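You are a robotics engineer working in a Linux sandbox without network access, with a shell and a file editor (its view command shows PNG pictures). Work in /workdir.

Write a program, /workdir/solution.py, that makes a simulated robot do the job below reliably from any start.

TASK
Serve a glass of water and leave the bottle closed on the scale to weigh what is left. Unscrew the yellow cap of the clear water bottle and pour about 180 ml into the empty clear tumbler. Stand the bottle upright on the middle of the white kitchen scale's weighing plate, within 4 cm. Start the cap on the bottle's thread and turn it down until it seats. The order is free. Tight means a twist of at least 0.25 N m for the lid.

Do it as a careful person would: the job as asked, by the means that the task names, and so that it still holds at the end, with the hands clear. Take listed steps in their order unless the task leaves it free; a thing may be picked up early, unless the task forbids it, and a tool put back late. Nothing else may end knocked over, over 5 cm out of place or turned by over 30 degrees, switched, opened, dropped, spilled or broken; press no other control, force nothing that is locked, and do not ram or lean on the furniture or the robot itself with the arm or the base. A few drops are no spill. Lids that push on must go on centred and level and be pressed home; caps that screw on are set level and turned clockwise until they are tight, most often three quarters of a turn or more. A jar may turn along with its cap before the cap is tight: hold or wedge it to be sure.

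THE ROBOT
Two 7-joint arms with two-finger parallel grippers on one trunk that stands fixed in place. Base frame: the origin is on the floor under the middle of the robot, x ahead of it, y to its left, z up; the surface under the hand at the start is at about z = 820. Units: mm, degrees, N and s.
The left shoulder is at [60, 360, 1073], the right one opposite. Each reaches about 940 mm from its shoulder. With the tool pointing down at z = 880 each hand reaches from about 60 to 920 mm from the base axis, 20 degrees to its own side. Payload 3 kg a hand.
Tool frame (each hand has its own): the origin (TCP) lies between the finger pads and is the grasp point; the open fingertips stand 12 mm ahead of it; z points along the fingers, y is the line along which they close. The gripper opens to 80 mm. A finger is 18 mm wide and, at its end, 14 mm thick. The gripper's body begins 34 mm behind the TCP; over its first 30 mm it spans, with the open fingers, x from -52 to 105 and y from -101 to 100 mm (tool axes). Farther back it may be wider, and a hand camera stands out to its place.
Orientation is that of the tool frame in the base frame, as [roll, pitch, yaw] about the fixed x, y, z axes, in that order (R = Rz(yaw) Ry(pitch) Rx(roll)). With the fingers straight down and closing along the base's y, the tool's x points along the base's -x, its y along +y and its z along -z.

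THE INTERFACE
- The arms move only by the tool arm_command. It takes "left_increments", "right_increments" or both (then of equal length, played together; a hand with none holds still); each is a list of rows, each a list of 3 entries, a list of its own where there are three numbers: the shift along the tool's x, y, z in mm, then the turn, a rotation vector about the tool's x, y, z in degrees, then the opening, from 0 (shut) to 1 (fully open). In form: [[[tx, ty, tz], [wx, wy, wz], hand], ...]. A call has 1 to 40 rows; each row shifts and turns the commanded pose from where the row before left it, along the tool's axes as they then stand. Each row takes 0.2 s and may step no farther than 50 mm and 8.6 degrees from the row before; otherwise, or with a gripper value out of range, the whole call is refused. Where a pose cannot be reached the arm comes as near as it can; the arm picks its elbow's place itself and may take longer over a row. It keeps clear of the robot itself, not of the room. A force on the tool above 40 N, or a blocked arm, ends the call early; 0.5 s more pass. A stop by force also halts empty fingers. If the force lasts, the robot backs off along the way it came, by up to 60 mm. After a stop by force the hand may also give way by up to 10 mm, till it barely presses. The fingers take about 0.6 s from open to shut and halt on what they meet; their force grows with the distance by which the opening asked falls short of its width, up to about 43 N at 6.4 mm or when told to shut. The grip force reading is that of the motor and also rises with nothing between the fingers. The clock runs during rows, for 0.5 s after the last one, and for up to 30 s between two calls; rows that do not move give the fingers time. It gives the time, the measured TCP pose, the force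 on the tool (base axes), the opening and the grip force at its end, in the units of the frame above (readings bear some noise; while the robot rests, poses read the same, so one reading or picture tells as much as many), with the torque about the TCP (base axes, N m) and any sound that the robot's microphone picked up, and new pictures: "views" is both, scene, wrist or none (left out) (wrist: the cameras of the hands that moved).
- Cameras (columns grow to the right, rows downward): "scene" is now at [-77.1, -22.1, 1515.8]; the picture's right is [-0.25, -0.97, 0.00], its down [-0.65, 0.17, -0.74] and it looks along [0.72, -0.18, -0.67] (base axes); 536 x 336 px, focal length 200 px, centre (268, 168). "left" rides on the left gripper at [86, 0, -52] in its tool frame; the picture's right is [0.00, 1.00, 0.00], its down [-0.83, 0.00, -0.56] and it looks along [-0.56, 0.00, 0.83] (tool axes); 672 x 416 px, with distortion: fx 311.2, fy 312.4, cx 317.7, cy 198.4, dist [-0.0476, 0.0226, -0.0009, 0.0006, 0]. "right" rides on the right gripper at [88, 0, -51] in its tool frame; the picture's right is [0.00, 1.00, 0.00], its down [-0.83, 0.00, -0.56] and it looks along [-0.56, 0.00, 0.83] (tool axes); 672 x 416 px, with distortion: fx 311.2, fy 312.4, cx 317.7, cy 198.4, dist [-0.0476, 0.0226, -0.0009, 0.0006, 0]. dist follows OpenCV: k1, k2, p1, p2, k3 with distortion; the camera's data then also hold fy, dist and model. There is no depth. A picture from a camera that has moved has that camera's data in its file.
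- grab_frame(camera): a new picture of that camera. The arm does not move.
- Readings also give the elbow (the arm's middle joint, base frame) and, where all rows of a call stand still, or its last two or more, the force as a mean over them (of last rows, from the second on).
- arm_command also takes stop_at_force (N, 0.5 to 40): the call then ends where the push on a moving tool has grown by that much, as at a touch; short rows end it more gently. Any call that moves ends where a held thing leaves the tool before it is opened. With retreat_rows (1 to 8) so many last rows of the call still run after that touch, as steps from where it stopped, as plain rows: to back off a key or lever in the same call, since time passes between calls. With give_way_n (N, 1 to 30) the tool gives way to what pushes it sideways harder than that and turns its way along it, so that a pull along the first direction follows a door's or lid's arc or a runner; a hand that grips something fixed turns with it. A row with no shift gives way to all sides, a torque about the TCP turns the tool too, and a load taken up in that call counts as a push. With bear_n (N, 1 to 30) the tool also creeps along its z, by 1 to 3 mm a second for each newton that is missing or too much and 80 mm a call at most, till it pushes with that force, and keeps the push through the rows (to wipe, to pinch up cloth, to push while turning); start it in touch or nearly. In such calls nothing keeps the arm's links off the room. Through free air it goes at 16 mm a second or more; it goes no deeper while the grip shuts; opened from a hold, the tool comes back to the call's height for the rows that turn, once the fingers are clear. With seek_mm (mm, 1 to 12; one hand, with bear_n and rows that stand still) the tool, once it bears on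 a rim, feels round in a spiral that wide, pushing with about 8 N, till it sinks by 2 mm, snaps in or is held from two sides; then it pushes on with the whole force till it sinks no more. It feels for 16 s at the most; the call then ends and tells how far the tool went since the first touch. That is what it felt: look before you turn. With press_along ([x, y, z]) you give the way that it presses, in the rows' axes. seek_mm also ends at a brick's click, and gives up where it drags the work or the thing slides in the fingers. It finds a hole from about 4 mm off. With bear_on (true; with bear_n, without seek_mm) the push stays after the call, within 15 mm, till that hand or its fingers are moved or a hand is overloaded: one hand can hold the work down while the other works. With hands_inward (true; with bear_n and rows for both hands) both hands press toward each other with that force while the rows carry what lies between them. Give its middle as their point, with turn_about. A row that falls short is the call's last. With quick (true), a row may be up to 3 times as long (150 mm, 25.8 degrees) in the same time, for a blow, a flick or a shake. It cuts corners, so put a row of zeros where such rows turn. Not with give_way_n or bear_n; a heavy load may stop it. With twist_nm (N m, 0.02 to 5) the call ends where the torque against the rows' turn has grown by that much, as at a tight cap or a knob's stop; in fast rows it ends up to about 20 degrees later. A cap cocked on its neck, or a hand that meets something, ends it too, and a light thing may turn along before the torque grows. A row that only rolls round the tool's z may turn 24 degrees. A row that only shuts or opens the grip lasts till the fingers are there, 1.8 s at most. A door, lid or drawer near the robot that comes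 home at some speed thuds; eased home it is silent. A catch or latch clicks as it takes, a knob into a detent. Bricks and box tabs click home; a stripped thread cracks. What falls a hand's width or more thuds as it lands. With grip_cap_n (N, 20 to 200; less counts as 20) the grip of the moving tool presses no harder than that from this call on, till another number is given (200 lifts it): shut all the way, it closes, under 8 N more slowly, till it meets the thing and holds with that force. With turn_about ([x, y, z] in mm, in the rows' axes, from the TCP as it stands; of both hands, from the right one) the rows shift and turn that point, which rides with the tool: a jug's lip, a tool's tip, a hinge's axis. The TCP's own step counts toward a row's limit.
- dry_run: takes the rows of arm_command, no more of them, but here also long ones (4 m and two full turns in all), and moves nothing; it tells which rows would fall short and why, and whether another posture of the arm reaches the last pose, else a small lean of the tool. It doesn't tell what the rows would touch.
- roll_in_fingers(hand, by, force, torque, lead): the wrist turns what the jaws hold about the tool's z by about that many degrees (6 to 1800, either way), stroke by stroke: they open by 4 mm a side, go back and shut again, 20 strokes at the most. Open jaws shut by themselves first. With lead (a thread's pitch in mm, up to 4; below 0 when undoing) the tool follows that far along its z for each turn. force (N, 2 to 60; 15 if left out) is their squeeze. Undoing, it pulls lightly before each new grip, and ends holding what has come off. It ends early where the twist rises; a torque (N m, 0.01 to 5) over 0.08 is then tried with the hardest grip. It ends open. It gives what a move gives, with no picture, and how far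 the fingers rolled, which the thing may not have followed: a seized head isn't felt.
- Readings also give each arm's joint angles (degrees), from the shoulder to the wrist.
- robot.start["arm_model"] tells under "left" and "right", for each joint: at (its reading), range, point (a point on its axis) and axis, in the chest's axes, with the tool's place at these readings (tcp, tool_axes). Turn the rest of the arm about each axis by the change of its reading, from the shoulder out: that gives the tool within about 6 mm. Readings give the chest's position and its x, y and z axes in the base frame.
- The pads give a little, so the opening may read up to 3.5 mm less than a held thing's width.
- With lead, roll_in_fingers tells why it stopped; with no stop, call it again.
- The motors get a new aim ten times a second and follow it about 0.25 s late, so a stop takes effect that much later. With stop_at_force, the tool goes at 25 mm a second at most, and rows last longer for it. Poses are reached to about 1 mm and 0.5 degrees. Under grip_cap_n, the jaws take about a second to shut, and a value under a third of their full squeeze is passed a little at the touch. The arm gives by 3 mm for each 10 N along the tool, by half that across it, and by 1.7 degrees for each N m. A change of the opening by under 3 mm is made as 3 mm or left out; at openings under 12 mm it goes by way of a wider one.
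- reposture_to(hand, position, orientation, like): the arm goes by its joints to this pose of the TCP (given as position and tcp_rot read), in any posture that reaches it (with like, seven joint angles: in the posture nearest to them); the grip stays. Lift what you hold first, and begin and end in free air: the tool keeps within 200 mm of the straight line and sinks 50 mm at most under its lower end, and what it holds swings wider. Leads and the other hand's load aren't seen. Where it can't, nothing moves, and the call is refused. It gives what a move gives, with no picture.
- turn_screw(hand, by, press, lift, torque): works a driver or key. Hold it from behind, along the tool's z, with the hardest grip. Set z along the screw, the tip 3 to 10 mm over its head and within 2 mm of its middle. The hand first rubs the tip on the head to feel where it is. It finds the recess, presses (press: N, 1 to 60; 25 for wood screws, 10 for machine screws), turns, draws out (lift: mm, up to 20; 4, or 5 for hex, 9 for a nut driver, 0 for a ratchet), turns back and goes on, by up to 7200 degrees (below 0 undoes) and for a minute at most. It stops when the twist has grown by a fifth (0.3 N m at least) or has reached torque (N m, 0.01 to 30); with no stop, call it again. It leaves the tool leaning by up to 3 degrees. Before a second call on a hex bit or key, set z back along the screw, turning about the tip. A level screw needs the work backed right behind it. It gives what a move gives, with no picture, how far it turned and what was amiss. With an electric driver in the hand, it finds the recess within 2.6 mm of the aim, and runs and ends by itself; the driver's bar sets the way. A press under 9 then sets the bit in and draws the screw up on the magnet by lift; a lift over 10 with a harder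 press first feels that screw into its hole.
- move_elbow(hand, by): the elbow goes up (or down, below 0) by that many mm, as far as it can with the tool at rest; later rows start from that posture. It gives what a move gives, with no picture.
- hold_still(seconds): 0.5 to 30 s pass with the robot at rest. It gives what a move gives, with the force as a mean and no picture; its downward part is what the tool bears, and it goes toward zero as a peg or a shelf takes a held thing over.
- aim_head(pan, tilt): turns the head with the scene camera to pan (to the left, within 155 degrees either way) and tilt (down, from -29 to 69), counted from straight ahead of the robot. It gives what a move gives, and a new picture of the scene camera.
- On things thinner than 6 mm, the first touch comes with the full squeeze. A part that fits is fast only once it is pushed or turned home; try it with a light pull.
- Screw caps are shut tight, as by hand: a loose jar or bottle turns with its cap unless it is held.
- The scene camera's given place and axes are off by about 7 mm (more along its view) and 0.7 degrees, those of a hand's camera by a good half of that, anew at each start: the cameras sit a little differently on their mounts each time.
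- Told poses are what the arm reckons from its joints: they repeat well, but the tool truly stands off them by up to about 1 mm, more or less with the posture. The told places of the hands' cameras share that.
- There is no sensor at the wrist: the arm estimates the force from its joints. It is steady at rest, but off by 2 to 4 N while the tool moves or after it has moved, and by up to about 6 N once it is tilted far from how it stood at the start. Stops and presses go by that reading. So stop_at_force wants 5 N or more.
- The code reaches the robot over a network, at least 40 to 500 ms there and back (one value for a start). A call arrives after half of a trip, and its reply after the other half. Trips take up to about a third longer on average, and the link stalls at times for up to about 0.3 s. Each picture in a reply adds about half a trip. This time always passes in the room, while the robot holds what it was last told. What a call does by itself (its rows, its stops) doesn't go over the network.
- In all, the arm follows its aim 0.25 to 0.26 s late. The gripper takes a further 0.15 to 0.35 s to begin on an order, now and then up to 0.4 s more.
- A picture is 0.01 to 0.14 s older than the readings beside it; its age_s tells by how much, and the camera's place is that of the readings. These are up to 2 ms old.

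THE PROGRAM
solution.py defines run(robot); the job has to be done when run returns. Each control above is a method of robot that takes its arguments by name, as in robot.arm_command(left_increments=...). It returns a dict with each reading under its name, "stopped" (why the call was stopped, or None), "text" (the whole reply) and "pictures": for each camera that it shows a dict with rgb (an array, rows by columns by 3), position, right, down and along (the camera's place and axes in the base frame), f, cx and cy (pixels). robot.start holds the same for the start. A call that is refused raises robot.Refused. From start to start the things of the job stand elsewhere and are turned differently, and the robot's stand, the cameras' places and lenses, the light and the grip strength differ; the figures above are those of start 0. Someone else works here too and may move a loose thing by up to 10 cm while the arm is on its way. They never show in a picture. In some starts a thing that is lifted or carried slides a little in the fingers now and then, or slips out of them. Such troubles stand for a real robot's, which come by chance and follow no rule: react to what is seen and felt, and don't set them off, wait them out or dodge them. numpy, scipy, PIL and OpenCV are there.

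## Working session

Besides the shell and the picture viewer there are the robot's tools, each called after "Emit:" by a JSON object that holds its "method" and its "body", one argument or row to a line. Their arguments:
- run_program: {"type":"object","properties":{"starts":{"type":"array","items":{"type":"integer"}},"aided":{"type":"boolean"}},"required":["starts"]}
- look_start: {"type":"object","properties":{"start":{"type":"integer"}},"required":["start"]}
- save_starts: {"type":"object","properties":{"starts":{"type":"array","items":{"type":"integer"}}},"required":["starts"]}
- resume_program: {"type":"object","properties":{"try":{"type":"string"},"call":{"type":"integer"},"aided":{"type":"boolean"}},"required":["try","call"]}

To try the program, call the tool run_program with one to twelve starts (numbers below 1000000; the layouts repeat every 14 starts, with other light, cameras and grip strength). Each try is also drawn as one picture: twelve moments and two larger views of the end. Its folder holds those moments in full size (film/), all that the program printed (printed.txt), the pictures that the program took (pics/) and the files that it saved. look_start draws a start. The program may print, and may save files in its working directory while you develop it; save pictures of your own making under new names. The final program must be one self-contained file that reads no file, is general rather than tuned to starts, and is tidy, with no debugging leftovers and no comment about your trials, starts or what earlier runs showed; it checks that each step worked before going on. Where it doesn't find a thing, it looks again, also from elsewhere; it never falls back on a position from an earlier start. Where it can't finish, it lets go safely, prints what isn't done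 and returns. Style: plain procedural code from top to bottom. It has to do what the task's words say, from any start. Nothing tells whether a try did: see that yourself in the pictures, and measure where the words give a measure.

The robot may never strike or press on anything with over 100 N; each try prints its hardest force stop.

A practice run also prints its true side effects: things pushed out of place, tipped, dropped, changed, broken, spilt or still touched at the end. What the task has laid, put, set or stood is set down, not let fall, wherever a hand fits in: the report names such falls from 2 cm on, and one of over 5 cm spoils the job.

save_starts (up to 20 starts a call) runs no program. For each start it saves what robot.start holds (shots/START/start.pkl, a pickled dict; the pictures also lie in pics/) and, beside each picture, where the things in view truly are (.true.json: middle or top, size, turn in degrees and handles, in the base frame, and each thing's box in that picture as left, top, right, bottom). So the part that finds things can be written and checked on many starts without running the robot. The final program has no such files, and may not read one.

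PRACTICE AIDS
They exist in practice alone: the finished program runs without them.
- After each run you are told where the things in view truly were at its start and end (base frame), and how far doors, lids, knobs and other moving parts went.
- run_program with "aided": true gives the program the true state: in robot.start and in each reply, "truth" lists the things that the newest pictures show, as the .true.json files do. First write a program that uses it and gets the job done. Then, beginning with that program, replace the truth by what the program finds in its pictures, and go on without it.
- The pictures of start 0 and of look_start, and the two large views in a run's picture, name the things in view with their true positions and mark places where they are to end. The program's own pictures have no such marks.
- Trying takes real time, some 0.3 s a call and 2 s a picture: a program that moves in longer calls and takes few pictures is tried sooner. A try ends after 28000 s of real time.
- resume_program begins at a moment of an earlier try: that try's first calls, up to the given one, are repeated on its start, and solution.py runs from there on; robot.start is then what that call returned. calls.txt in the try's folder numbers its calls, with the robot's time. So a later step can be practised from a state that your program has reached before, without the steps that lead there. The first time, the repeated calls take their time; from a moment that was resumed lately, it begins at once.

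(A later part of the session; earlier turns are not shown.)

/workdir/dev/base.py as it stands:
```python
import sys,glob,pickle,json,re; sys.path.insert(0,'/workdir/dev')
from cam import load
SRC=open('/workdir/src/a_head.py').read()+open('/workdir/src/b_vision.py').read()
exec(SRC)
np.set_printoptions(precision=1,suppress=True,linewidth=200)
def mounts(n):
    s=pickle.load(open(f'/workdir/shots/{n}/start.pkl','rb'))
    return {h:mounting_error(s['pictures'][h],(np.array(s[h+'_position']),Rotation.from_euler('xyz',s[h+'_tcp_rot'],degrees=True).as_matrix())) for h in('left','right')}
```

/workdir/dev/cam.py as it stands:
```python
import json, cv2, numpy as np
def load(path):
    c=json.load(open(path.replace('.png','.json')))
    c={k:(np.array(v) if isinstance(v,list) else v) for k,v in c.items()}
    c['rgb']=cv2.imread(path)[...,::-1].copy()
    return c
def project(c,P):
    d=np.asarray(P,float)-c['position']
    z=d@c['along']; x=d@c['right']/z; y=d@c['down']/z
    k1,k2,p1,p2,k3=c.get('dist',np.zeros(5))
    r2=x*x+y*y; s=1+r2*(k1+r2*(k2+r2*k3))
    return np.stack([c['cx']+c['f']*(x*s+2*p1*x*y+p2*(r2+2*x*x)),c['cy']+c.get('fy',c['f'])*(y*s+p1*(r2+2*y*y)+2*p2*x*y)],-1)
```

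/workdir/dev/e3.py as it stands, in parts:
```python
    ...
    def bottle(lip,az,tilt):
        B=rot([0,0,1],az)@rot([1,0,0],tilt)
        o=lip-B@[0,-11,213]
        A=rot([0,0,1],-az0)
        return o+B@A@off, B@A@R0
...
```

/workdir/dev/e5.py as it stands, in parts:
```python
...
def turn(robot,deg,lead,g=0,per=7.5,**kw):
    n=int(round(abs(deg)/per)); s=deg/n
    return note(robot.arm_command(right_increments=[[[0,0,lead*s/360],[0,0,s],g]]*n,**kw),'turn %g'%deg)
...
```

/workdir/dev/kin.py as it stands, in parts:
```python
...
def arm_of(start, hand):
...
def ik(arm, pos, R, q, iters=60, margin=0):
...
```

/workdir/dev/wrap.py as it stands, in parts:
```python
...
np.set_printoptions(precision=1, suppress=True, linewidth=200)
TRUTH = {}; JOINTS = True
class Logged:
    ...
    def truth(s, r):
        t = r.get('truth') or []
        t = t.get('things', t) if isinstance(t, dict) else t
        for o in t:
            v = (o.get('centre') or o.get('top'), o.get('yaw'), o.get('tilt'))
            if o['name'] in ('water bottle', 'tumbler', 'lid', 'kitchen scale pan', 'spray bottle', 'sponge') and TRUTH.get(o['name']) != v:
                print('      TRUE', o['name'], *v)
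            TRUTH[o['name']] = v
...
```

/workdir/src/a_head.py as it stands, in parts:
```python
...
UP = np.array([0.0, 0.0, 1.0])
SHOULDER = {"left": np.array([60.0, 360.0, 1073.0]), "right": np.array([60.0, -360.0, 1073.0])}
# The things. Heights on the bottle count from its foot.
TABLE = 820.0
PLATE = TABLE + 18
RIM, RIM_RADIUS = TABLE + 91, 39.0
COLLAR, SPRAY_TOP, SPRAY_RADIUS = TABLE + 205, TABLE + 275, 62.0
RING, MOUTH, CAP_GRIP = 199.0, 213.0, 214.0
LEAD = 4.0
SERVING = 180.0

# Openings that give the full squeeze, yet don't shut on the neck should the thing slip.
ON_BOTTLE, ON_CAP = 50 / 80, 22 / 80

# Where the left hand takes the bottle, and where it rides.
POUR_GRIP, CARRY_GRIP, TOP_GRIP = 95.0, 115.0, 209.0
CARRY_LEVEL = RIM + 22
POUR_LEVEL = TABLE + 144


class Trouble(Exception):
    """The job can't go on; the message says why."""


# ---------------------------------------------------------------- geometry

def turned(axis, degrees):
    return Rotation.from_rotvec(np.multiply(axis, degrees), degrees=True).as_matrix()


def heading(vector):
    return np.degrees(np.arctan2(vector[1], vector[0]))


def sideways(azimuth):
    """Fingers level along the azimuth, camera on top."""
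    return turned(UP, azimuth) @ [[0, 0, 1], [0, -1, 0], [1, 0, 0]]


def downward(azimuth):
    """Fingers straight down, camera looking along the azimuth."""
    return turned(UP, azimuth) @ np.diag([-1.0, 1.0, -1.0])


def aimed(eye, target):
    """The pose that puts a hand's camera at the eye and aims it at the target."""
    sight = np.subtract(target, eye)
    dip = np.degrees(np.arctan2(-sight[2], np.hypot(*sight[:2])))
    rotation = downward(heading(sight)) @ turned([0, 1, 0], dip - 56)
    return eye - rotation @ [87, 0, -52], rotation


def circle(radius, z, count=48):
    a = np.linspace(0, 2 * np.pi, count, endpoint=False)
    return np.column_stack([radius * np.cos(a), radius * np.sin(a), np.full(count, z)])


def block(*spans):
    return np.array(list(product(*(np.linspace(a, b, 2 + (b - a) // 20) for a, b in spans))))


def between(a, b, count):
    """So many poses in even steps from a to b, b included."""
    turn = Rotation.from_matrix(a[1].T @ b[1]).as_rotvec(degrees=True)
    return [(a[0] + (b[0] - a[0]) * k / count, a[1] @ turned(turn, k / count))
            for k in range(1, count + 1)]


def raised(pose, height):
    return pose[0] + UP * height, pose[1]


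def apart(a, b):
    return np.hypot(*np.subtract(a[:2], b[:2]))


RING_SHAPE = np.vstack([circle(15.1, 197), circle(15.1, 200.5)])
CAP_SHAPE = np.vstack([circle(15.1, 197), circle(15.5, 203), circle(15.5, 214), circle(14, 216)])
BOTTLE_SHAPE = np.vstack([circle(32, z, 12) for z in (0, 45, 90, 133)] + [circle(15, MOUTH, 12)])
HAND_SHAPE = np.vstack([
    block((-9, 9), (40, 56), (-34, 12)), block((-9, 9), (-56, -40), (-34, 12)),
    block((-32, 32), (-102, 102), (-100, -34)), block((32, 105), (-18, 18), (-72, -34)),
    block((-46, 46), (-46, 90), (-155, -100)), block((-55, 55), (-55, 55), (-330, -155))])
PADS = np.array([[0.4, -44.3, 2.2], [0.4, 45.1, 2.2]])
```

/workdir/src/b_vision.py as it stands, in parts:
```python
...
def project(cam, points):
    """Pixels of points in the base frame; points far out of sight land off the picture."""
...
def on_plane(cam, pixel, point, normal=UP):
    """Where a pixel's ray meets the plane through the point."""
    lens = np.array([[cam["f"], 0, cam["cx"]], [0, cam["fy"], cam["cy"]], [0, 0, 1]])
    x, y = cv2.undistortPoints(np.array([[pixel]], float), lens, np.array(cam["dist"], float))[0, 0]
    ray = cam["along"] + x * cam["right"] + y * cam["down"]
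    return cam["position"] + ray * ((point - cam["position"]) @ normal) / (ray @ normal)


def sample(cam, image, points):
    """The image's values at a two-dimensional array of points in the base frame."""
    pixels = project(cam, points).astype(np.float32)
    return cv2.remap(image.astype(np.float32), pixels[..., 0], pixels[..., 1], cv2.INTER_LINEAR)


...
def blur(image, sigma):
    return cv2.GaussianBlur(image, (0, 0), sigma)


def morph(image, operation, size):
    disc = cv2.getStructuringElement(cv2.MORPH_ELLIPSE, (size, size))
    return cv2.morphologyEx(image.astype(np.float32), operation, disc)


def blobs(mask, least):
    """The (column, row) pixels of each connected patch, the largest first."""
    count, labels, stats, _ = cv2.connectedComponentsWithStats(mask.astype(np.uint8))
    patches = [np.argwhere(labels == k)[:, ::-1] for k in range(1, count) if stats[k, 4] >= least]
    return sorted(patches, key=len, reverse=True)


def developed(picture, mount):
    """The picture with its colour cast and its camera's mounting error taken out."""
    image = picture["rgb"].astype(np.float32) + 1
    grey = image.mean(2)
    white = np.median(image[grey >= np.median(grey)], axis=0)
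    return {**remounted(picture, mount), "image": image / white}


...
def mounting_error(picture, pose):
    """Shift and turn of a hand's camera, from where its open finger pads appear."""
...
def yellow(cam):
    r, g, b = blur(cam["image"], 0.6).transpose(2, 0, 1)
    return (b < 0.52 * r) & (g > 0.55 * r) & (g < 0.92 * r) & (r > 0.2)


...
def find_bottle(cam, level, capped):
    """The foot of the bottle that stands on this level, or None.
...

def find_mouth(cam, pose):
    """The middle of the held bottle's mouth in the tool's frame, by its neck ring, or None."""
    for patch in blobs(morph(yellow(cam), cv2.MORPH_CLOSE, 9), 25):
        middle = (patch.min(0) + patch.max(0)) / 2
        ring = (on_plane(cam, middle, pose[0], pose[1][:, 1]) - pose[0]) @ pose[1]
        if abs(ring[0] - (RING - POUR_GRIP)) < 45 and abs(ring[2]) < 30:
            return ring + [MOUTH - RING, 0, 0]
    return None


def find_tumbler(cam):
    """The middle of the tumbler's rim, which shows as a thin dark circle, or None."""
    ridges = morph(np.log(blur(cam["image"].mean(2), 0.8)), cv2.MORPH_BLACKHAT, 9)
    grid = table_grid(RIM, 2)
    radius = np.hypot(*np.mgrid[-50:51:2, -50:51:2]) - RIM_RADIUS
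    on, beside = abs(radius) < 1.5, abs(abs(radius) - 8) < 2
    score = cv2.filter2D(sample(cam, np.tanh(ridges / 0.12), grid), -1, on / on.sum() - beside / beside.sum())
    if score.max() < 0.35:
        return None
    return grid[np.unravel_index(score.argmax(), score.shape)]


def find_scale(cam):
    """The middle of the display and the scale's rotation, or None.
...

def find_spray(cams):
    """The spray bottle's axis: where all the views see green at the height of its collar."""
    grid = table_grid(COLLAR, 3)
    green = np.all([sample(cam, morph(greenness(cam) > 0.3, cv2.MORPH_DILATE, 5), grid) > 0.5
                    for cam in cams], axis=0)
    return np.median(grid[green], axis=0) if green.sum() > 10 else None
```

```bash
cd /workdir; cp -r src src_v1; python - <<'EOF'
import re
a=open('src/a_head.py').read()
a=a.replace('''SERVING = 180.0
''','''SERVING, CAP_WEIGHT = 180, 6

# The tilt at which the open bottle stops running, by what it then weighs.
WEIGHTS = (60, 115, 155, 190, 227, 259, 300, 355, 407, 460, 500)
TILTS = (99, 94.5, 92.2, 90.3, 88.2, 86.4, 84.7, 82.2, 79.1, 74.5, 66)
DRY_TILT = 55

# The display's figures from 0 to 9: rows of ink values.
FIGURES = (
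    "00022100 02688730 05854871 18710593 28600495 39600495 39600495 38710494 27821693 04976971 01577620",
    "00145200 03699400 16679400 12159300 00059300 00059400 00059400 00059300 02269521 16789874 03444443",
    "01234210 14888851 27744783 13201684 00003883 00037841 01478411 13773001 37852111 49988774 25566653",
    "00244200 15888850 38734882 13201782 00034861 00179830 00035871 12100594 48511694 17977972 02566520",
    "00013420 00037851 00268961 01476861 03654861 15623861 48524872 59878996 24346974 00013862 00002431",
    "02333320 27988762 27832220 28710000 38867630 38977982 13211595 00000496 36512695 27977972 02577520",
    "00356410 04888861 27832661 39511110 49767630 49855871 49600593 39500593 17722782 04877850 00244300",
    "13334432 27888984 12234783 00003861 00016830 00048500 00278300 00497100 01595000 01694000 01452000",
    "00244200 05888850 28844882 28711782 16844861 03899830 17855871 49500594 49611694 27977972 02566520",
    "00344200 05877840 28722771 39500593 39500694 17855894 03676794 01111593 16623872 16888840 01465300")
''')
a=a.replace('''TABLE = 820.0
''','''TABLE, TABLE_EDGE = 820.0, 555.0
''')
a=a.replace('''# Where the left hand takes the bottle, and where it rides.
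POUR_GRIP, CARRY_GRIP, TOP_GRIP = 95.0, 115.0, 209.0
CARRY_LEVEL = RIM + 22
POUR_LEVEL = TABLE + 144
''','''# Where the left hand takes the bottle; the heights of the carried foot, the pouring hand and
# the watching camera.
POUR_GRIP, CARRY_GRIP, TOP_GRIP = 95.0, 115.0, 209.0
CARRY_LEVEL, POUR_LEVEL, LOOKOUT = RIM + 38, RIM + 53, RIM + 350
''')
a=a.replace('''    """The job can't go on; the message says why."""
''','''    """The job can't go on; the message says why."""


class Slipped(Trouble):
    """The bottle has left the fingers."""
''')
a=a.replace('''PADS = np''','''FOREARM_SHAPE = np.vstack([circle(52, z, 12) for z in (0, 40, 80, 120)] + [block((40, 200), (-40, 40), (60, 110))])
HELD_CAP_SHAPE = np.vstack([circle(16, 13), circle(16, 2), circle(14, 0)])
PADS = np''')
open('src/a_head.py','w').write(a)

b=open('src/b_vision.py').read()
i=b.index('def find_mouth'); j=b.index('def find_tumbler')
b=b[:i]+'''def find_mouth(cam, pose, expected, capped):
    """The middle of the held bottle's mouth in the left tool's frame, by the yellow on its neck."""
    below = MOUTH - (CAP_SHAPE if capped else RING_SHAPE)[:, 2].mean()
    for patch in blobs(morph(yellow(cam), cv2.MORPH_CLOSE, 9), 25):
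        place = on_plane(cam, (patch.min(0) + patch.max(0)) / 2, pose[0], pose[1][:, 1])
        width = np.ptp(patch, axis=0).max() * np.linalg.norm(place - cam["position"]) / cam["f"]
        mouth = (place - pose[0]) @ pose[1] + [below, 0, 0]
        if 20 < width < 45 and np.allclose(mouth, expected, atol=[45, 1, 30], rtol=0):
            return mouth
    return None


def find_held_cap(cam, pose):
    """How far the cap has shifted in the right fingers, in the tool's frame, or None."""
    r, _, b = blur(cam["image"], 0.8).transpose(2, 0, 1)
    mask = (r - b > np.maximum(0.45 * morph(r - b, cv2.MORPH_DILATE, 7), 0.05)) & (b < 0.7 * r)
    patches = blobs(morph(morph(mask, cv2.MORPH_CLOSE, 5), cv2.MORPH_OPEN, 41), 3000)
    if not patches:
        return None
    angles = np.radians(np.r_[30:151:10, 210:331:10])
    ways = np.array([np.cos(angles), np.sin(angles)])
    reach = (patches[0] @ ways).max(0)
    return least_squares(
        lambda d: (project(cam, pose[0] + (HELD_CAP_SHAPE + d) @ pose[1].T) @ ways).max(0) - reach,
        np.zeros(3), loss="soft_l1").x * [1, 0, 1]


'''+b[j:]
b=b.replace("score.max() < 0.35","score.max() < 0.5")
b=b.replace('''def find_spray(''','''def read_weight(cam):
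    """The grams on the scale's display, or None."""
    scale = find_scale(cam)
    if scale is None:
        return None
    figures = [cv2.resize(np.array([list(row) for row in rows.split()], np.float32), (32, 44)) for rows in FIGURES]
    across, down = (np.mgrid[-4:36, -4:48].transpose(0, 2, 1) + 0.5) * 11 / 32
    for left_edges in ((25.6, 14.6, 3.6), (20.1, 9.1)):
        scores = []
        for edge in left_edges:
            cell = scale[0] + np.stack([9.9 - down, edge - across, 0 * down], -1) @ scale[1].T
            ink = -sample(cam, cam["image"][..., 1], cell)
            scores.append([cv2.matchTemplate(ink, figure, cv2.TM_CCOEFF_NORMED).max() for figure in figures])
        print("   OCR", np.argmax(scores, 1), (100 * np.sort(scores, 1)[:, :-3:-1]).round().tolist())  # debug
        if np.max(scores, 1).min() > 0.8:
            return int("".join(map(str, np.argmax(scores, 1))))
    return None


def find_spray(''')
open('src/b_vision.py','w').write(b)
EOF
cat > src/c_motion.py <<'EOF'
# ---------------------------------------------------------------- the robot

def pose_of(bot, hand):
    rotation = Rotation.from_euler("xyz", bot.now[hand + "_tcp_rot"], degrees=True)
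    return np.array(bot.now[hand + "_position"]), rotation.as_matrix()


def holds(bot, hand):
    return 4 < bot.now[hand + "_gripper_width"] - 80 * bot.opening[hand] < 15


def rows_along(bot, hand, path, step, turn):
    rows, last = [], pose_of(bot, hand)
    for goal in path:
        angle = np.degrees(Rotation.from_matrix(last[1].T @ goal[1]).magnitude())
        count = int(np.ceil(max(np.linalg.norm(goal[0] - last[0]) / step, angle / turn, 1)))
        for pose in between(last, goal, count):
            spin = Rotation.from_matrix(last[1].T @ pose[1]).as_rotvec(degrees=True)
            rows.append([((pose[0] - last[0]) @ last[1]).tolist(), spin.tolist(), bot.opening[hand]])
            last = pose
    return rows


def play(bot, hand, rows, **options):
    """Run the rows; returns why they were stopped, or None."""
    for first in range(0, len(rows), 40):
        had_bottle = holds(bot, "left")
        bot.now = bot.robot.arm_command(**{hand + "_increments": rows[first:first + 40]}, **options)
        if had_bottle and (not holds(bot, "left") or hand == "left" and "left the tool" in bot.now["text"]):
            raise Slipped("the bottle slipped out of the fingers")
        if bot.now["stopped"]:
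            break
    return bot.now["stopped"]


def move(bot, hand, path, step=45, turn=8):
    """Go through free air along the poses."""
    stopped = play(bot, hand, rows_along(bot, hand, path, step, turn))
    if stopped or np.linalg.norm(pose_of(bot, hand)[0] - path[-1][0]) > 12:
        raise Trouble(f"the {hand} hand did not get where it should ({stopped})")


def feel(bot, hand, goal, force, step=3):
    """Creep toward the pose; tells whether something was met on the way."""
    return bool(play(bot, hand, rows_along(bot, hand, [goal], step, 2), stop_at_force=force))


def reachable(bot, hand, path):
    reply = bot.robot.dry_run(**{hand + "_increments": rows_along(bot, hand, path, 2000, 120)})
    return "short" not in reply["text"]


def roll(bot, degrees, step=22, lead=0.0, **options):
    """Turn the right hand clockwise about its fingers, advancing by the lead each turn."""
    count = int(abs(degrees) / step) + 1
    row = [[0, 0, lead * degrees / count / 360], [0, 0, degrees / count], bot.opening["right"]]
    return play(bot, "right", [row] * count, **options)


def wrist_angle(bot):
    return bot.now["right_joint angles"][6]


def grip(bot, hand, opening):
    bot.opening[hand] = opening
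    bot.now = bot.robot.arm_command(**{hand + "_increments": [[[0, 0, 0], [0, 0, 0], opening]]})


def look(bot, hand):
    return developed(bot.robot.grab_frame(camera=hand)["pictures"][hand], bot.mount[hand])


EOF
cat > src/d_plan.py <<'EOF'
# ---------------------------------------------------------------- ways for the left hand

def beside(foot, azimuth, height, back=0):
    """The left hand's pose at a height on the bottle, drawn back from the grasp by so much."""
    rotation = sideways(azimuth)
    return foot + UP * height - rotation[:, 2] * (3 + back), rotation


def over_glass(rim, azimuth, tilt, mouth, level=POUR_LEVEL):
    """The pose that pours with the lip a little short of the glass's middle."""
    rotation = sideways(azimuth)
    place = rim - rotation @ [0, mouth[0] + 8, mouth[2]]
    return np.array([*place[:2], level]), rotation @ turned(UP, tilt)


def forearm(pose):
    """Points on the left wrist and forearm, which bulge out behind the hand, to its left and below."""
    upper_arm, lower_arm, ahead = 327, 393, pose[1][:, 2]
    hub = joint = pose[0] - 207 * ahead
    for _ in range(2):
        span = SHOULDER["left"] - joint
        reach = np.linalg.norm(span)
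        bend = np.arccos(min((lower_arm ** 2 + reach ** 2 - upper_arm ** 2) / (2 * lower_arm * reach), 1))
        rise = np.arcsin(span[2] / reach) + bend + np.radians(12)
        arm = turned(UP, heading(span)) @ [np.cos(rise), 0, np.sin(rise)]
        axis = np.cross(arm, ahead) / np.linalg.norm(np.cross(arm, ahead))
        joint = hub + 88 * np.cross(ahead, axis)
    return joint + FOREARM_SHAPE @ [arm, np.cross(axis, arm), axis]


def clearance(bot, seen, path, shape):
    """The least gap between the left arm, with a shape on its hand, and the glass or the spray bottle.

    A way that takes the forearm down among the low things on the table has none.
    """
    ends = [pose_of(bot, "left"), *path]
    poses = [pose for a, b in zip(ends, path) for pose in between(a, b, 2 + int(apart(a[0], b[0]) / 50))]
    arm = np.vstack([forearm(pose) for pose in poses])
    points = np.vstack([arm] + [place + shape @ rotation.T for place, rotation in poses])
    gap = 0 if ((arm[:, 0] > TABLE_EDGE) & (arm[:, 2] < TABLE + 35)).any() else np.inf
    for axis, radius, top in ((seen.glass, RIM_RADIUS + 1, RIM + 1), (seen.spray, SPRAY_RADIUS, SPRAY_TOP)):
        if axis is not None:
            out = np.stack([np.hypot(*(points - axis)[:, :2].T) - radius, points[:, 2] - top])
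            gap = min(gap, (np.hypot(*np.maximum(out, 0)) + np.minimum(out.max(0), 0)).min())
    return gap


def azimuths(place):
    """Finger directions for the left hand at a place, each with its cost.

    The wrist can't point the fingers straight away from the shoulder; it works best a little
    to the left of that.
    """
    easiest = heading(place - SHOULDER["left"]) + 28
    return [(easiest + off, abs(off) / 4) for off in range(-10, 61, 5)]


def choose(bot, seen, options, shape):
    """Of the options (cost, path, result), the result of the best that is clear and in reach."""
    gaps = [clearance(bot, seen, path, shape) for _, path, _ in options]
    for gap, (_, path, result) in sorted(zip(gaps, options), key=lambda o: o[1][0] - min(o[0], 30)):
        if gap > 3 and reachable(bot, "left", path):
            print("   CHOSE", result, round(gap, 1))  # debug
            return result
    raise Trouble("the left hand has no clear way")


def hand_with_bottle(seen):
    return np.vstack([HAND_SHAPE, (BOTTLE_SHAPE - UP * MOUTH) @ sideways(0) + seen.mouth])


def grip_height(seen):
    return MOUTH - seen.mouth[0]


EOF
cat > src/e_steps.py <<'EOF'
# ---------------------------------------------------------------- looking around

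def lookouts(bot, target):
    """The right hand's poses from which its camera sees a place past the left arm."""
    for swing, distance in ((55, 280), (35, 300), (15, 280), (45, 420), (0, 400)):
        away = turned(UP, heading(target - SHOULDER["right"]) + swing)[:, 0]
        view = aimed(np.array([*(target - away * distance)[:2], LOOKOUT]), target)
        if reachable(bot, "right", [view]):
            yield view


def search(bot, find, target, what):
    """Look at a place with the right hand's camera, from one side after another."""
    for view in lookouts(bot, target):
        if apart(pose_of(bot, "right")[0], view[0]) > 10:
            move(bot, "right", [view])
        found = find(look(bot, "right"))
        print("   SEEN", what, found)  # debug
        if found is not None:
            return found
    raise Trouble(f"the {what} is not to be seen")


def first_found(find, cams):
    return next((found for found in map(find, cams) if found is not None), None)


def plate_middle(seen):
    display, facing = seen.scale
    return display + facing @ [103, 0, 0]


def park(bot, seen):
    """The right hand waits beside the scale, out of the left hand's way."""
    for view in lookouts(bot, seen.scale[0] + UP * 60):
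        return move(bot, "right", [view])


def spot_bottle(seen, cam):
    """The foot of the bottle that stands on the plate or on the table, or None."""
    display, facing = seen.scale
    for level in (PLATE, TABLE):
        foot = find_bottle(cam, level, not seen.open)
        if foot is not None and (abs((foot - display) @ facing - [85, 0, 0]) < [115, 95, 50]).all() == (level == PLATE):
            return foot
    return None


def look_again(bot, seen):
    """Note where the bottle and the glass stand now; returns the left hand's picture."""
    cam = look(bot, "left")
    glass, foot = find_tumbler(cam), spot_bottle(seen, cam)
    print("   SEEN bottle", foot, "glass", glass)  # debug
    if glass is not None and apart(glass, seen.glass) > 10:
        seen.glass = glass
    if foot is None:
        foot = search(bot, lambda view: spot_bottle(seen, view), seen.bottle + UP * MOUTH, "bottle")
    seen.bottle = foot
    return cam


def survey(bot, seen):
    """Turn the left hand sideways and find the scale, the bottle, the glass and the spray bottle."""
    cams = [developed(bot.robot.start["pictures"][hand], bot.mount[hand]) for hand in ("right", "left")]
    move(bot, "right", [aimed(np.array([520, -130, 1280]), [800, 150, 900])])
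    ready = Rotation.from_matrix(sideways(20) @ turned([0, 1, 0], -15))
    bot.now = bot.robot.reposture_to(
        hand="left", position=[560, 210, 1180], orientation=ready.as_euler("xyz", degrees=True).tolist(),
        like=[16, 39, 4, 103, -132, 58, -29])
    cams = [look(bot, "left"), look(bot, "right"), *cams]
    seen.spray = find_spray(cams[:2])
    for what, find in (("scale", find_scale), ("bottle", lambda cam: spot_bottle(seen, cam)), ("glass", find_tumbler)):
        found = first_found(find, cams)
        setattr(seen, what, search(bot, find, np.array([770, 0, RIM]), what) if found is None else found)
    print("   SEEN", seen.bottle, seen.glass, plate_middle(seen), seen.spray)  # debug


# ---------------------------------------------------------------- the bottle

def take_bottle(bot, seen, grips):
    """Take the standing bottle from the side, at the first of the heights that has a good way."""
    for _ in range(6):
        foot, glass = seen.bottle, seen.glass
        azimuth, height = choose(bot, seen, [
            (cost + 15 * rank,
             [beside(foot, azimuth, 255, 70), beside(foot, azimuth, height, 60), beside(foot, azimuth, height)],
             (azimuth, height))
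            for rank, height in enumerate(grips) for azimuth, cost in azimuths(foot)], HAND_SHAPE)
        for level in (255, max(height, 170)):
            move(bot, "left", [beside(seen.bottle, azimuth, level, 70)])
            look_again(bot, seen)
            if max(apart(seen.bottle, foot), apart(seen.glass, glass)) > 15:
                break
        else:
            move(bot, "left", [beside(seen.bottle, azimuth, height, 60)], step=30)
            move(bot, "left", [beside(seen.bottle, azimuth, height)], step=20)
            grip(bot, "left", ON_CAP if height == TOP_GRIP else ON_BOTTLE)
            if holds(bot, "left"):
                seen.mouth = np.array([MOUTH - height, 0, 3])
                return
            draw_back(bot)
        move(bot, "left", [beside(foot, azimuth, 255, 70)])
    raise Trouble("the bottle could not be taken")


def draw_back(bot):
    grip(bot, "left", 1)
    place, rotation = pose_of(bot, "left")
    move(bot, "left", [(place - rotation[:, 2] * 60, rotation)], step=25)


def spot_mouth(bot, seen, cam):
    return find_mouth(cam, pose_of(bot, "left"), seen.mouth, not seen.open)


def lift_bottle(bot, seen):
    """Lift the bottle higher than the glass, and higher yet by what it has slid in the fingers."""
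    start, height = pose_of(bot, "left"), grip_height(seen)
    move(bot, "left", [raised(start, 12)], step=6)
    move(bot, "left", [raised(start, CARRY_LEVEL - seen.bottle[2])], step=25)
    if height != TOP_GRIP:
        mouth = np.array([*seen.bottle[:2], CARRY_LEVEL + MOUTH])
        seen.mouth = search(bot, lambda cam: spot_mouth(bot, seen, cam), mouth, "bottle's neck")
        if grip_height(seen) > height + 5:
            move(bot, "left", [raised(pose_of(bot, "left"), grip_height(seen) - height)], step=25)


def set_down(bot, seen, foot):
    """Lower the held bottle till it stands on this place."""
    azimuth, height = heading(pose_of(bot, "left")[1][:, 2]), grip_height(seen)
    if pose_of(bot, "left")[0][2] > foot[2] + height + 45:
        move(bot, "left", [beside(foot, azimuth, height + 45)], step=25)
    for _ in range(4):
        before = pose_of(bot, "left")[0][2]
        if not feel(bot, "left", beside(foot, azimuth, height - 15), 5):
            break
        reached = pose_of(bot, "left")[0][2]
        if reached < foot[2] + height + 6 or before - reached < 3:
            seen.bottle = foot
            return
    raise Trouble("the bottle did not come to stand")


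def stand_on_scale(bot, seen):
    """Carry the lifted bottle over the plate's middle and set it down."""
    height = grip_height(seen)
    park(bot, seen)
    for _ in range(4):
        middle = plate_middle(seen)
        nearer = turned(UP, heading(SHOULDER["left"] - middle))[:, 0]
        foot, azimuth = choose(bot, seen, [
            (cost + off, [beside(foot, azimuth, height + CARRY_LEVEL - PLATE), beside(foot, azimuth, height),
                          beside(foot, azimuth, height, 60), beside(foot, azimuth, 155, 180)], (foot, azimuth))
            for off in (0, 20) for foot in [middle + nearer * off] for azimuth, cost in azimuths(foot)],
            hand_with_bottle(seen))
        move(bot, "left", [beside(foot, azimuth, height + CARRY_LEVEL - PLATE)], step=35)
        seen.scale = search(bot, find_scale, seen.scale[0] + UP * 60, "scale")
        if apart(plate_middle(seen), middle) < 10:
            return set_down(bot, seen, foot)
    raise Trouble("the scale does not stay in its place")


def weigh(bot, seen):
    """Let go of the bottle on the scale; returns its weight without the cap."""
    draw_back(bot)
    azimuth = heading(pose_of(bot, "left")[1][:, 2])
    for height, back in ((155, 180), (160, 150), (190, 200)):
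        move(bot, "left", [beside(seen.bottle, azimuth, height, back)], step=35)
        cam = look_again(bot, seen)
        seen.scale, grams = find_scale(cam) or seen.scale, read_weight(cam)
        if grams is not None:
            break
    else:
        grams = search(bot, read_weight, seen.scale[0], "weight")
    print("   WEIGHT", grams, "off", apart(seen.bottle, plate_middle(seen)))  # debug
    return grams if seen.open else grams - CAP_WEIGHT


def on_middle(seen):
    return apart(seen.bottle, plate_middle(seen)) < 32


def bring_to_scale(bot, seen, tilts=None):
    """Take the bottle to the scale, by way of the glass if tilts are given; returns its weight."""
    for _ in range(5):
        try:
            if not holds(bot, "left"):
                take_bottle(bot, seen, (POUR_GRIP, CARRY_GRIP) if seen.open else (CARRY_GRIP, TOP_GRIP))
            lift_bottle(bot, seen)
            if tilts:
                pour(bot, seen, *tilts)
                tilts = None
            stand_on_scale(bot, seen)
        except Slipped:
            print("The bottle slipped out of the fingers; looking for it.")
            seen.bottle = np.array([*pose_of(bot, "left")[0][:2], seen.bottle[2]])
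            draw_back(bot)
            continue
        grams = weigh(bot, seen)
        if on_middle(seen):
            return grams
    raise Trouble("the bottle could not be stood on the middle of the plate")


# ---------------------------------------------------------------- the water

def pour(bot, seen, first, last):
    """Tilt the bottle over the glass, slowly from the first tilt to the last, and let it run out."""
    high = CARRY_LEVEL + grip_height(seen)

    def pose(tilt, level=POUR_LEVEL):
        return over_glass(seen.glass, azimuth, tilt, seen.mouth, level)

    def glass_and_mouth(cam):
        glass, mouth = find_tumbler(cam), spot_mouth(bot, seen, cam)
        return None if glass is None or mouth is None else (glass, mouth)

    for _ in range(4):
        rim = seen.glass
        azimuth = choose(bot, seen, [
            (cost, [over_glass(rim, azimuth, tilt, seen.mouth, level) for tilt, level in
                    ((0, high), (30, high), (DRY_TILT, POUR_LEVEL), (last, POUR_LEVEL))], azimuth)
            for azimuth, cost in azimuths(rim + [0, 128, 0])], hand_with_bottle(seen))
        move(bot, "left", [pose(0, high)], step=30)
        seen.glass = search(bot, find_tumbler, rim + UP * 130, "glass")
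        if apart(seen.glass, rim) > 15:
            continue
        move(bot, "left", [pose(30, high), pose(DRY_TILT)], step=15, turn=5)
        glass, seen.mouth = search(bot, glass_and_mouth, rim + UP * 130, "glass")
        if apart(glass, rim) < 15:
            seen.glass = glass
            move(bot, "left", [pose(DRY_TILT), pose(first)], step=10, turn=2.5)
            rows = rows_along(bot, "left", [pose(last)], 5, 0.4)
            play(bot, "left", rows + [[[0, 0, 0], [0, 0, 0], ON_BOTTLE]] * 15)
            print("   TILT", np.degrees(np.arccos(pose_of(bot, "left")[1][2, 0])).round(2), "asked", last)  # debug
            return move(bot, "left", [pose(DRY_TILT), pose(30, high), pose(0, high)], step=15, turn=5)
        move(bot, "left", [pose(30, high), pose(0, high)], step=15, turn=5)
        seen.glass = glass
    raise Trouble("the glass does not stay in its place")


def serve(bot, seen, full):
    """Pour, weigh and top up till the glass has its serving; returns how much it has."""
    grams, error = full, 0
    for _ in range(4):
        now, then = np.interp([grams, full - SERVING], WEIGHTS, TILTS)
        grams = bring_to_scale(bot, seen, (now + error - 4, then + error))
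        error = np.clip(then + error - np.interp(grams, WEIGHTS, TILTS), -2, 2)
        if full - grams > SERVING - 15:
            break
    return full - grams


# ---------------------------------------------------------------- the cap

def centre_over(bot, seen, azimuth, by):
    """Hover over the neck and measure it from two opposite sides, so that camera errors cancel.

    Returns the right hand's pose on a seated cap.
    """
    for _ in range(3):
        move(bot, "right", [(seen.bottle + UP * (CAP_GRIP + 45), downward(azimuth))])
        first = spot_bottle(seen, look(bot, "right"))
        roll(bot, by)
        second = spot_bottle(seen, look(bot, "right"))
        print("   SEEN neck", first, second)  # debug
        if first is not None and second is not None and apart(first, second) < 8:
            seen.bottle = (first + second) / 2
            return seen.bottle + UP * CAP_GRIP, downward(azimuth - by)
        roll(bot, -by)
        azimuth += 10 * np.sign(by)
    raise Trouble("the bottle's neck is not to be seen")


def comes_off(bot):
    """Pull lightly on the cap; where the thread still has it, the hand goes back."""
    start = pose_of(bot, "right")
    if not feel(bot, "right", raised(start, 14), 8):
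        return True
    move(bot, "right", [start])
    return False


def take_cap(bot, place, wrist):
    """Take a fresh grip on the cap on the bottle, with the wrist turned to this angle."""
    grip(bot, "right", 0.6)
    move(bot, "right", [(place, pose_of(bot, "right")[1])], step=10)
    roll(bot, wrist - wrist_angle(bot))
    grip(bot, "right", ON_CAP)
    if not holds(bot, "right"):
        raise Trouble("the cap is not between the fingers")


def leave_neck(bot):
    move(bot, "right", [raised(pose_of(bot, "right"), 35)], step=20)
    roll(bot, -55 - wrist_angle(bot))


def unscrew(bot, seen):
    """Turn the cap off the held bottle and keep it in the right hand."""
    seat = centre_over(bot, seen, 85, 180)
    move(bot, "right", [raised(seat, 20)])
    for stroke in range(4):
        take_cap(bot, seat[0] + UP * stroke * LEAD * 300 / 360, 105)
        roll(bot, -30, step=5, lead=LEAD)
        roll(bot, -270, step=12, lead=LEAD)
        if comes_off(bot):
            seen.open = True
            leave_neck(bot)
            return park(bot, seen)
    raise Trouble("the cap does not come off")


def start_cap(bot, seen):
    """Set the cap on the held bottle's neck and catch the thread; returns the place of its seat."""
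    for nudge in (0, 2.5, -2.5, 0):
        place, rotation = centre_over(bot, seen, 28, -180)
        shift = find_held_cap(look(bot, "right"), pose_of(bot, "right"))
        print("   SEEN cap", shift)  # debug
        if shift is None or not holds(bot, "right"):
            raise Trouble("the cap is not in the fingers")
        shift[0] += nudge
        seat = place - rotation @ shift, rotation
        move(bot, "right", [raised(seat, 17)])
        feel(bot, "right", raised(seat, -3), 6, step=2)
        print("   TOUCH", pose_of(bot, "right")[0][2] - seat[0][2])  # debug
        if pose_of(bot, "right")[0][2] < seat[0][2] + 7:
            wrist = wrist_angle(bot)
            play(bot, "right", [[[0, 0, 0.5], [0, 0, 0], ON_CAP]])
            if roll(bot, 170, step=8, lead=LEAD, twist_nm=0.5, turn_about=shift.tolist()):
                roll(bot, wrist - 10 - wrist_angle(bot), step=8, lead=LEAD, turn_about=shift.tolist())
            if not comes_off(bot):
                seen.open = False
                return place
        leave_neck(bot)
    raise Trouble("the cap does not start on the thread")


def screw_on(bot, seen):
    """Start the cap and turn it down till it resists the twist twice running."""
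    place = start_cap(bot, seen)
    for _ in range(3):
        take_cap(bot, place + UP, -140)
        if roll(bot, 150, step=4, lead=LEAD / 2, twist_nm=0.5) and roll(bot, 20, step=1.5, twist_nm=0.45):
            grip(bot, "right", 0.6)
            leave_neck(bot)
            return park(bot, seen)
    raise Trouble("the cap does not get tight")


# ---------------------------------------------------------------- giving up

def put_bottle_back(bot, seen):
    """Stand a held bottle where it last stood."""
    if holds(bot, "left"):
        place, rotation = pose_of(bot, "left")
        azimuth, high = heading(rotation[:, 2]), CARRY_LEVEL + grip_height(seen)
        if apart(place, seen.bottle) > 15:
            move(bot, "left", [(np.array([*place[:2], high]), sideways(azimuth)),
                               beside(seen.bottle, azimuth, high - seen.bottle[2])], step=20, turn=5)
        set_down(bot, seen, seen.bottle)
        draw_back(bot)


def put_cap_away(bot, seen):
    """Leave a held cap on its thread if it is started, else lay it on a free part of the table."""
    if holds(bot, "right") and seen.open:
        things = [seen.bottle, seen.glass, plate_middle(seen), pose_of(bot, "left")[0]]
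        spots = sorted(block((620, 880), (-200, 200), (TABLE + 30, TABLE + 30)),
                       key=lambda spot: -min(apart(spot, thing) for thing in things))
        for spot in spots[:40]:
            low = spot, downward(45)
            if reachable(bot, "right", [raised(low, 330), low]):
                move(bot, "right", [raised(pose_of(bot, "right"), 45), raised(low, 330), low], step=30)
                feel(bot, "right", raised(low, -22), 6)
                break
        else:
            raise Trouble("there is no free place for the cap")
    grip(bot, "right", 0.6)
    move(bot, "right", [raised(pose_of(bot, "right"), 45)], step=20)


def let_go_safely(bot, seen):
    for put_down in (put_bottle_back, put_cap_away):
        try:
            put_down(bot, seen)
        except (Trouble, bot.robot.Refused) as trouble:
            print(f"Could not let go: {trouble}.")


# ---------------------------------------------------------------- the job

def run(robot):
    bot = SimpleNamespace(robot=robot, now=robot.start, opening={"left": 1, "right": 1})
    bot.mount = {hand: mounting_error(robot.start["pictures"][hand], pose_of(bot, hand)) for hand in SHOULDER}
    seen = SimpleNamespace(bottle=None, mouth=None, open=False, glass=None, scale=None, spray=None)
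    undone = ["pouring the water", "closing the bottle", "leaving it on the middle of the scale"]
    try:
        survey(bot, seen)
        full = bring_to_scale(bot, seen)
        take_bottle(bot, seen, (POUR_GRIP,))
        unscrew(bot, seen)
        served = serve(bot, seen, full)
        print(f"The glass holds {served} ml.")
        if abs(served - SERVING) < 25:
            undone.remove("pouring the water")
        take_bottle(bot, seen, (POUR_GRIP,))
        screw_on(bot, seen)
        undone.remove("closing the bottle")
        left = weigh(bot, seen)
        if not on_middle(seen):
            left = bring_to_scale(bot, seen)
        print(f"The closed bottle weighs {left + CAP_WEIGHT} g.")
        undone.remove("leaving it on the middle of the scale")
    except (Trouble, robot.Refused) as trouble:
        print(f"Stopped: {trouble}.")
        let_go_safely(bot, seen)
    print("Not done: " + "; ".join(undone) + "." if undone else "Done.")
EOF
cat > dev/t20.py <<'EOF'
exec(open('/workdir/dev/base.py').read())
L=[(22,'runs/011_start22/pics/%03d_left.png'%k,v) for k,v in ((72,421),(119,407),(158,355),(190,300),(222,259),(253,227),(283,193),(314,193))]
L+=[(22,'runs/012_start22/pics/086_left.png',421),(22,'runs/009_start22/pics/028_left.png',427),(1,'runs/008_start1/pics/029_left.png',427),(12,'runs/008_start12/pics/029_left.png',427),(0,'runs/003_start0/pics/018_right.png',427),(0,'runs/005_start0/pics/118_right.png',265),(22,'runs/011_start22/pics/113_right.png',0)]
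for n,f,v in L:
    print(v,read_weight(developed(load(f),mounts(n)['left' if 'left' in f else 'right'])))
EOF
python dev/t20.py
```

```text
   OCR [4 2 1] [[96.0, 55.0], [95.0, 64.0], [96.0, 65.0]]
421 421
   OCR [4 0 7] [[94.0, 50.0], [96.0, 76.0], [96.0, 69.0]]
407 407
   OCR [3 5 5] [[96.0, 77.0], [94.0, 75.0], [94.0, 74.0]]
355 355
   OCR [3 0 0] [[95.0, 77.0], [96.0, 77.0], [96.0, 77.0]]
300 300
   OCR [2 5 9] [[94.0, 65.0], [94.0, 77.0], [95.0, 78.0]]
259 259
   OCR [2 2 7] [[94.0, 65.0], [95.0, 64.0], [96.0, 67.0]]
227 227
   OCR [1 9 3] [[96.0, 59.0], [94.0, 76.0], [97.0, 77.0]]
193 193
   OCR [1 9 3] [[96.0, 68.0], [94.0, 77.0], [96.0, 76.0]]
193 193
   OCR [4 2 1] [[97.0, 55.0], [94.0, 66.0], [96.0, 66.0]]
421 421
   OCR [4 2 7] [[94.0, 53.0], [95.0, 67.0], [96.0, 70.0]]
427 427
   OCR [4 2 7] [[98.0, 55.0], [96.0, 67.0], [97.0, 71.0]]
427 427
   OCR [4 2 7] [[94.0, 51.0], [93.0, 64.0], [94.0, 69.0]]
427 427
   OCR [4 2 7] [[97.0, 58.0], [95.0, 66.0], [95.0, 71.0]]
427 427
   OCR [2 6 5] [[94.0, 70.0], [95.0, 79.0], [96.0, 74.0]]
265 265
   OCR [0 0 4] [[20.0, 8.0], [93.0, 73.0], [56.0, 45.0]]
   OCR [4 1] [[56.0, 52.0], [27.0, 19.0]]
0 None
```

```bash
cd /workdir; cat > dev/t21.py <<'EOF'
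import sys,glob,json,pickle,time; sys.path.insert(0,'/workdir/dev')
import kin
exec(''.join(open(f).read() for f in sorted(glob.glob('/workdir/src/[a-e]_*.py'))).replace('print("   CHOSE", result, round(gap, 1))','LOG.append((result,gap))'))
np.set_printoptions(precision=0,suppress=True,linewidth=200)
s=pickle.load(open('/workdir/shots/22/start.pkl','rb')); ARM=kin.arm_of(s,'left')
LAY={}
for n in range(14):
    T={}
    for f in glob.glob(f'/workdir/shots/{n}/pics/*.true.json'):
        t=json.load(open(f)); t=t.get('things',t) if isinstance(t,dict) else t
        for o in t: T[o['name']]=o.get('centre') or o.get('top') or o.get('middle')
    LAY[n]=(T['water bottle'][:2],T['tumbler'][:2],T['kitchen scale pan'][1])
def pose_of(bot,hand): return bot.pose
def reachable(bot,hand,path):
    q=bot.q
    for p in path:
        q,e=kin.ik(ARM,p[0],p[1],q,iters=40,margin=3)
        if e[0]>2: return False
    return True
def goto(bot,p):
    bot.pose=p; bot.q,_=kin.ik(ARM,p[0],p[1],bot.q,iters=40,margin=3)
def plan(b,g,ys):
    global LOG; LOG=[]
    bot=SimpleNamespace(pose=(np.array([560,210,1180.]),sideways(20)@turned([0,1,0],-15)),q=np.array([[16,39,4,103,-132,58,-29.]]))
    seen=SimpleNamespace(bottle=np.array([*b,TABLE]),glass=np.array([*g,RIM]),scale=(np.array([644,ys,PLATE]),np.eye(3)),spray=np.array([849,620+ys,COLLAR]),mouth=None,open=False)
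    out=[]
    def take(grips):
        foot=seen.bottle
        az,h=choose(bot,seen,[(cost+15*rank,[beside(foot,az,255,70),beside(foot,az,h,60),beside(foot,az,h)],(az,h)) for rank,h in enumerate(grips) for az,cost in azimuths(foot)],HAND_SHAPE)
        goto(bot,beside(foot,az,h)); seen.mouth=np.array([MOUTH-h,0,3]); out.append('take az%+.0f h%d gap%.0f low%.0f'%(az-azimuths(foot)[2][0],h,LOG[-1][1],min([z for x,y,z in forearm(bot.pose) if x>555],default=0)))
    def stand():
        height=grip_height(seen); middle=plate_middle(seen); nearer=turned(UP,heading(SHOULDER['left']-middle))[:,0]
        foot,az=choose(bot,seen,[(cost+off,[beside(foot,az,height+CARRY_LEVEL-PLATE),beside(foot,az,height),beside(foot,az,height,60),beside(foot,az,155,180)],(foot,az)) for off in (0,20) for foot in [middle+nearer*off] for az,cost in azimuths(foot)],hand_with_bottle(seen))
        seen.bottle=foot; goto(bot,beside(foot,az,155,180)); out.append('stand az%+.0f off%.0f gap%.0f'%(az-azimuths(foot)[2][0],apart(foot,middle),LOG[-1][1]))
    try:
        take((CARRY_GRIP,TOP_GRIP)); goto(bot,raised(bot.pose,CARRY_LEVEL-TABLE)); stand(); take((POUR_GRIP,)); goto(bot,raised(bot.pose,CARRY_LEVEL-PLATE))
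        high=CARRY_LEVEL+95; rim=seen.glass
        az=choose(bot,seen,[(cost,[over_glass(rim,az,t,seen.mouth,l) for t,l in ((0,high),(30,high),(DRY_TILT,POUR_LEVEL),(88,POUR_LEVEL))],az) for az,cost in azimuths(rim+[0,128,0])],hand_with_bottle(seen))
        out.append('pour az%+.0f gap%.0f'%(az-azimuths(rim+[0,128,0])[2][0],LOG[-1][1])); goto(bot,over_glass(rim,az,0,seen.mouth,high)); stand()
    except Trouble as t: out.append('FAIL')
    return out
if __name__=='__main__':
  for n,(b,g,ys) in LAY.items():
    t=time.time(); print(n,b,g,ys,' | '.join(plan(b,g,ys)),'%.1fs'%(time.time()-t))
EOF
python dev/t21.py
```

```text
0 [799.0, 206.0] [826.0, 82.0] -180.0 take az+0 h209 gap85 low1000 | stand az+0 off0 gap37 | take az+0 h95 gap143 low898 | pour az+0 gap15 | stand az+0 off0 gap37 1.6s
1 [821.0, 265.0] [885.0, 2.0] -230.0 take az+15 h115 gap30 low898 | stand az+0 off0 gap49 | take az+0 h95 gap156 low889 | pour az+0 gap15 | stand az+0 off0 gap37 1.6s
2 [756.0, 176.0] [798.0, 52.0] -180.0 take az-10 h115 gap36 low947 | stand az+0 off0 gap37 | take az+0 h95 gap103 low898 | pour az+0 gap15 | stand az+0 off0 gap37 1.5s
3 [749.0, 194.0] [804.0, -12.0] -180.0 take az+0 h115 gap78 low961 | stand az+0 off0 gap37 | take az+0 h95 gap57 low898 | pour az+0 gap15 | stand az+0 off0 gap37 1.5s
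4 [716.0, 173.0] [735.0, 40.0] -180.0 take az-10 h115 gap20 low1009 | stand az+0 off0 gap37 | take az+0 h95 gap72 low898 | pour az+0 gap15 | stand az+0 off0 gap37 1.5s
5 [706.0, 152.0] [837.0, 129.0] -130.0 take az+0 h115 gap77 low0 | stand az+0 off0 gap66 | take az+0 h95 gap150 low903 | pour az+0 gap15 | stand az+0 off0 gap37 1.5s
6 [654.0, 185.0] [786.0, 119.0] -180.0 take az+0 h115 gap74 low0 | stand az+0 off0 gap55 | take az+0 h95 gap160 low898 | pour az+0 gap15 | stand az+0 off0 gap37 1.5s
7 [808.0, 229.0] [942.0, 31.0] -180.0 take az+0 h115 gap101 low919 | stand az+0 off0 gap98 | take az+0 h95 gap197 low898 | pour az+0 gap15 | stand az+0 off0 gap39 1.5s
8 [789.0, 122.0] [648.0, -13.0] -180.0 take az+0 h209 gap64 low998 | stand az+0 off0 gap62 | take az+15 h95 gap33 low893 | pour az+0 gap15 | stand az+15 off0 gap33 1.4s
9 [826.0, 205.0] [781.0, 84.0] -180.0 take az+0 h209 gap71 low996 | stand az+0 off0 gap37 | take az+0 h95 gap126 low898 | pour az+0 gap15 | stand az+0 off0 gap37 1.5s
10 [761.0, 98.0] [826.0, -34.0] -180.0 take az+0 h115 gap52 low927 | stand az+0 off0 gap37 | take az+0 h95 gap65 low898 | pour az+0 gap15 | stand az+0 off0 gap37 1.4s
11 [678.0, 178.0] [865.0, 21.0] -130.0 take az+0 h115 gap157 low0 | stand az+0 off0 gap86 | take az+0 h95 gap101 low903 | pour az+0 gap15 | stand az+0 off0 gap37 1.4s
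12 [767.0, 211.0] [607.0, 199.0] -180.0 take az+0 h209 gap62 low1011 | stand az+0 off0 gap96 | take az+0 h95 gap150 low898 | pour az+0 gap15 | stand az+0 off0 gap37 1.5s
13 [770.0, 82.0] [823.0, 190.0] -230.0 take az+0 h115 gap35 low925 | stand az+0 off0 gap93 | take az+0 h95 gap263 low889 | pour az+5 gap15 | stand az+0 off0 gap37 1.5s
```

```bash
cd /workdir; sed -i 's/cost + 15 \* rank/cost + 22 * rank/' src/e_steps.py; sed -i 's/cost+15\*rank/cost+22*rank/' dev/t21.py; python dev/t21.py | cut -c1-90; sed -i 's/JOINTS = True/JOINTS = False/' dev/wrap.py; cat > dev/mk.sh <<'EOF'
#!/bin/bash
cd /workdir; cat src/[a-e]_*.py dev/wrap.py > solution.py
EOF
chmod +x dev/mk.sh; dev/mk.sh
```

```text
0 [799.0, 206.0] [826.0, 82.0] -180.0 take az-10 h115 gap16 low936 | stand az+0 off0 gap37
1 [821.0, 265.0] [885.0, 2.0] -230.0 take az+15 h115 gap30 low898 | stand az+0 off0 gap49 
2 [756.0, 176.0] [798.0, 52.0] -180.0 take az-10 h115 gap36 low947 | stand az+0 off0 gap37
3 [749.0, 194.0] [804.0, -12.0] -180.0 take az+0 h115 gap78 low961 | stand az+0 off0 gap37
4 [716.0, 173.0] [735.0, 40.0] -180.0 take az-10 h115 gap20 low1009 | stand az+0 off0 gap3
5 [706.0, 152.0] [837.0, 129.0] -130.0 take az+0 h115 gap77 low0 | stand az+0 off0 gap66 |
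6 [654.0, 185.0] [786.0, 119.0] -180.0 take az+0 h115 gap74 low0 | stand az+0 off0 gap55 |
7 [808.0, 229.0] [942.0, 31.0] -180.0 take az+0 h115 gap101 low919 | stand az+0 off0 gap98
8 [789.0, 122.0] [648.0, -13.0] -180.0 take az+0 h209 gap64 low998 | stand az+0 off0 gap62
9 [826.0, 205.0] [781.0, 84.0] -180.0 take az+0 h209 gap71 low996 | stand az+0 off0 gap37 
10 [761.0, 98.0] [826.0, -34.0] -180.0 take az+0 h115 gap52 low927 | stand az+0 off0 gap37
11 [678.0, 178.0] [865.0, 21.0] -130.0 take az+0 h115 gap157 low0 | stand az+0 off0 gap86 
12 [767.0, 211.0] [607.0, 199.0] -180.0 take az+0 h209 gap62 low1011 | stand az+0 off0 gap
13 [770.0, 82.0] [823.0, 190.0] -230.0 take az+0 h115 gap35 low925 | stand az+0 off0 gap93
```

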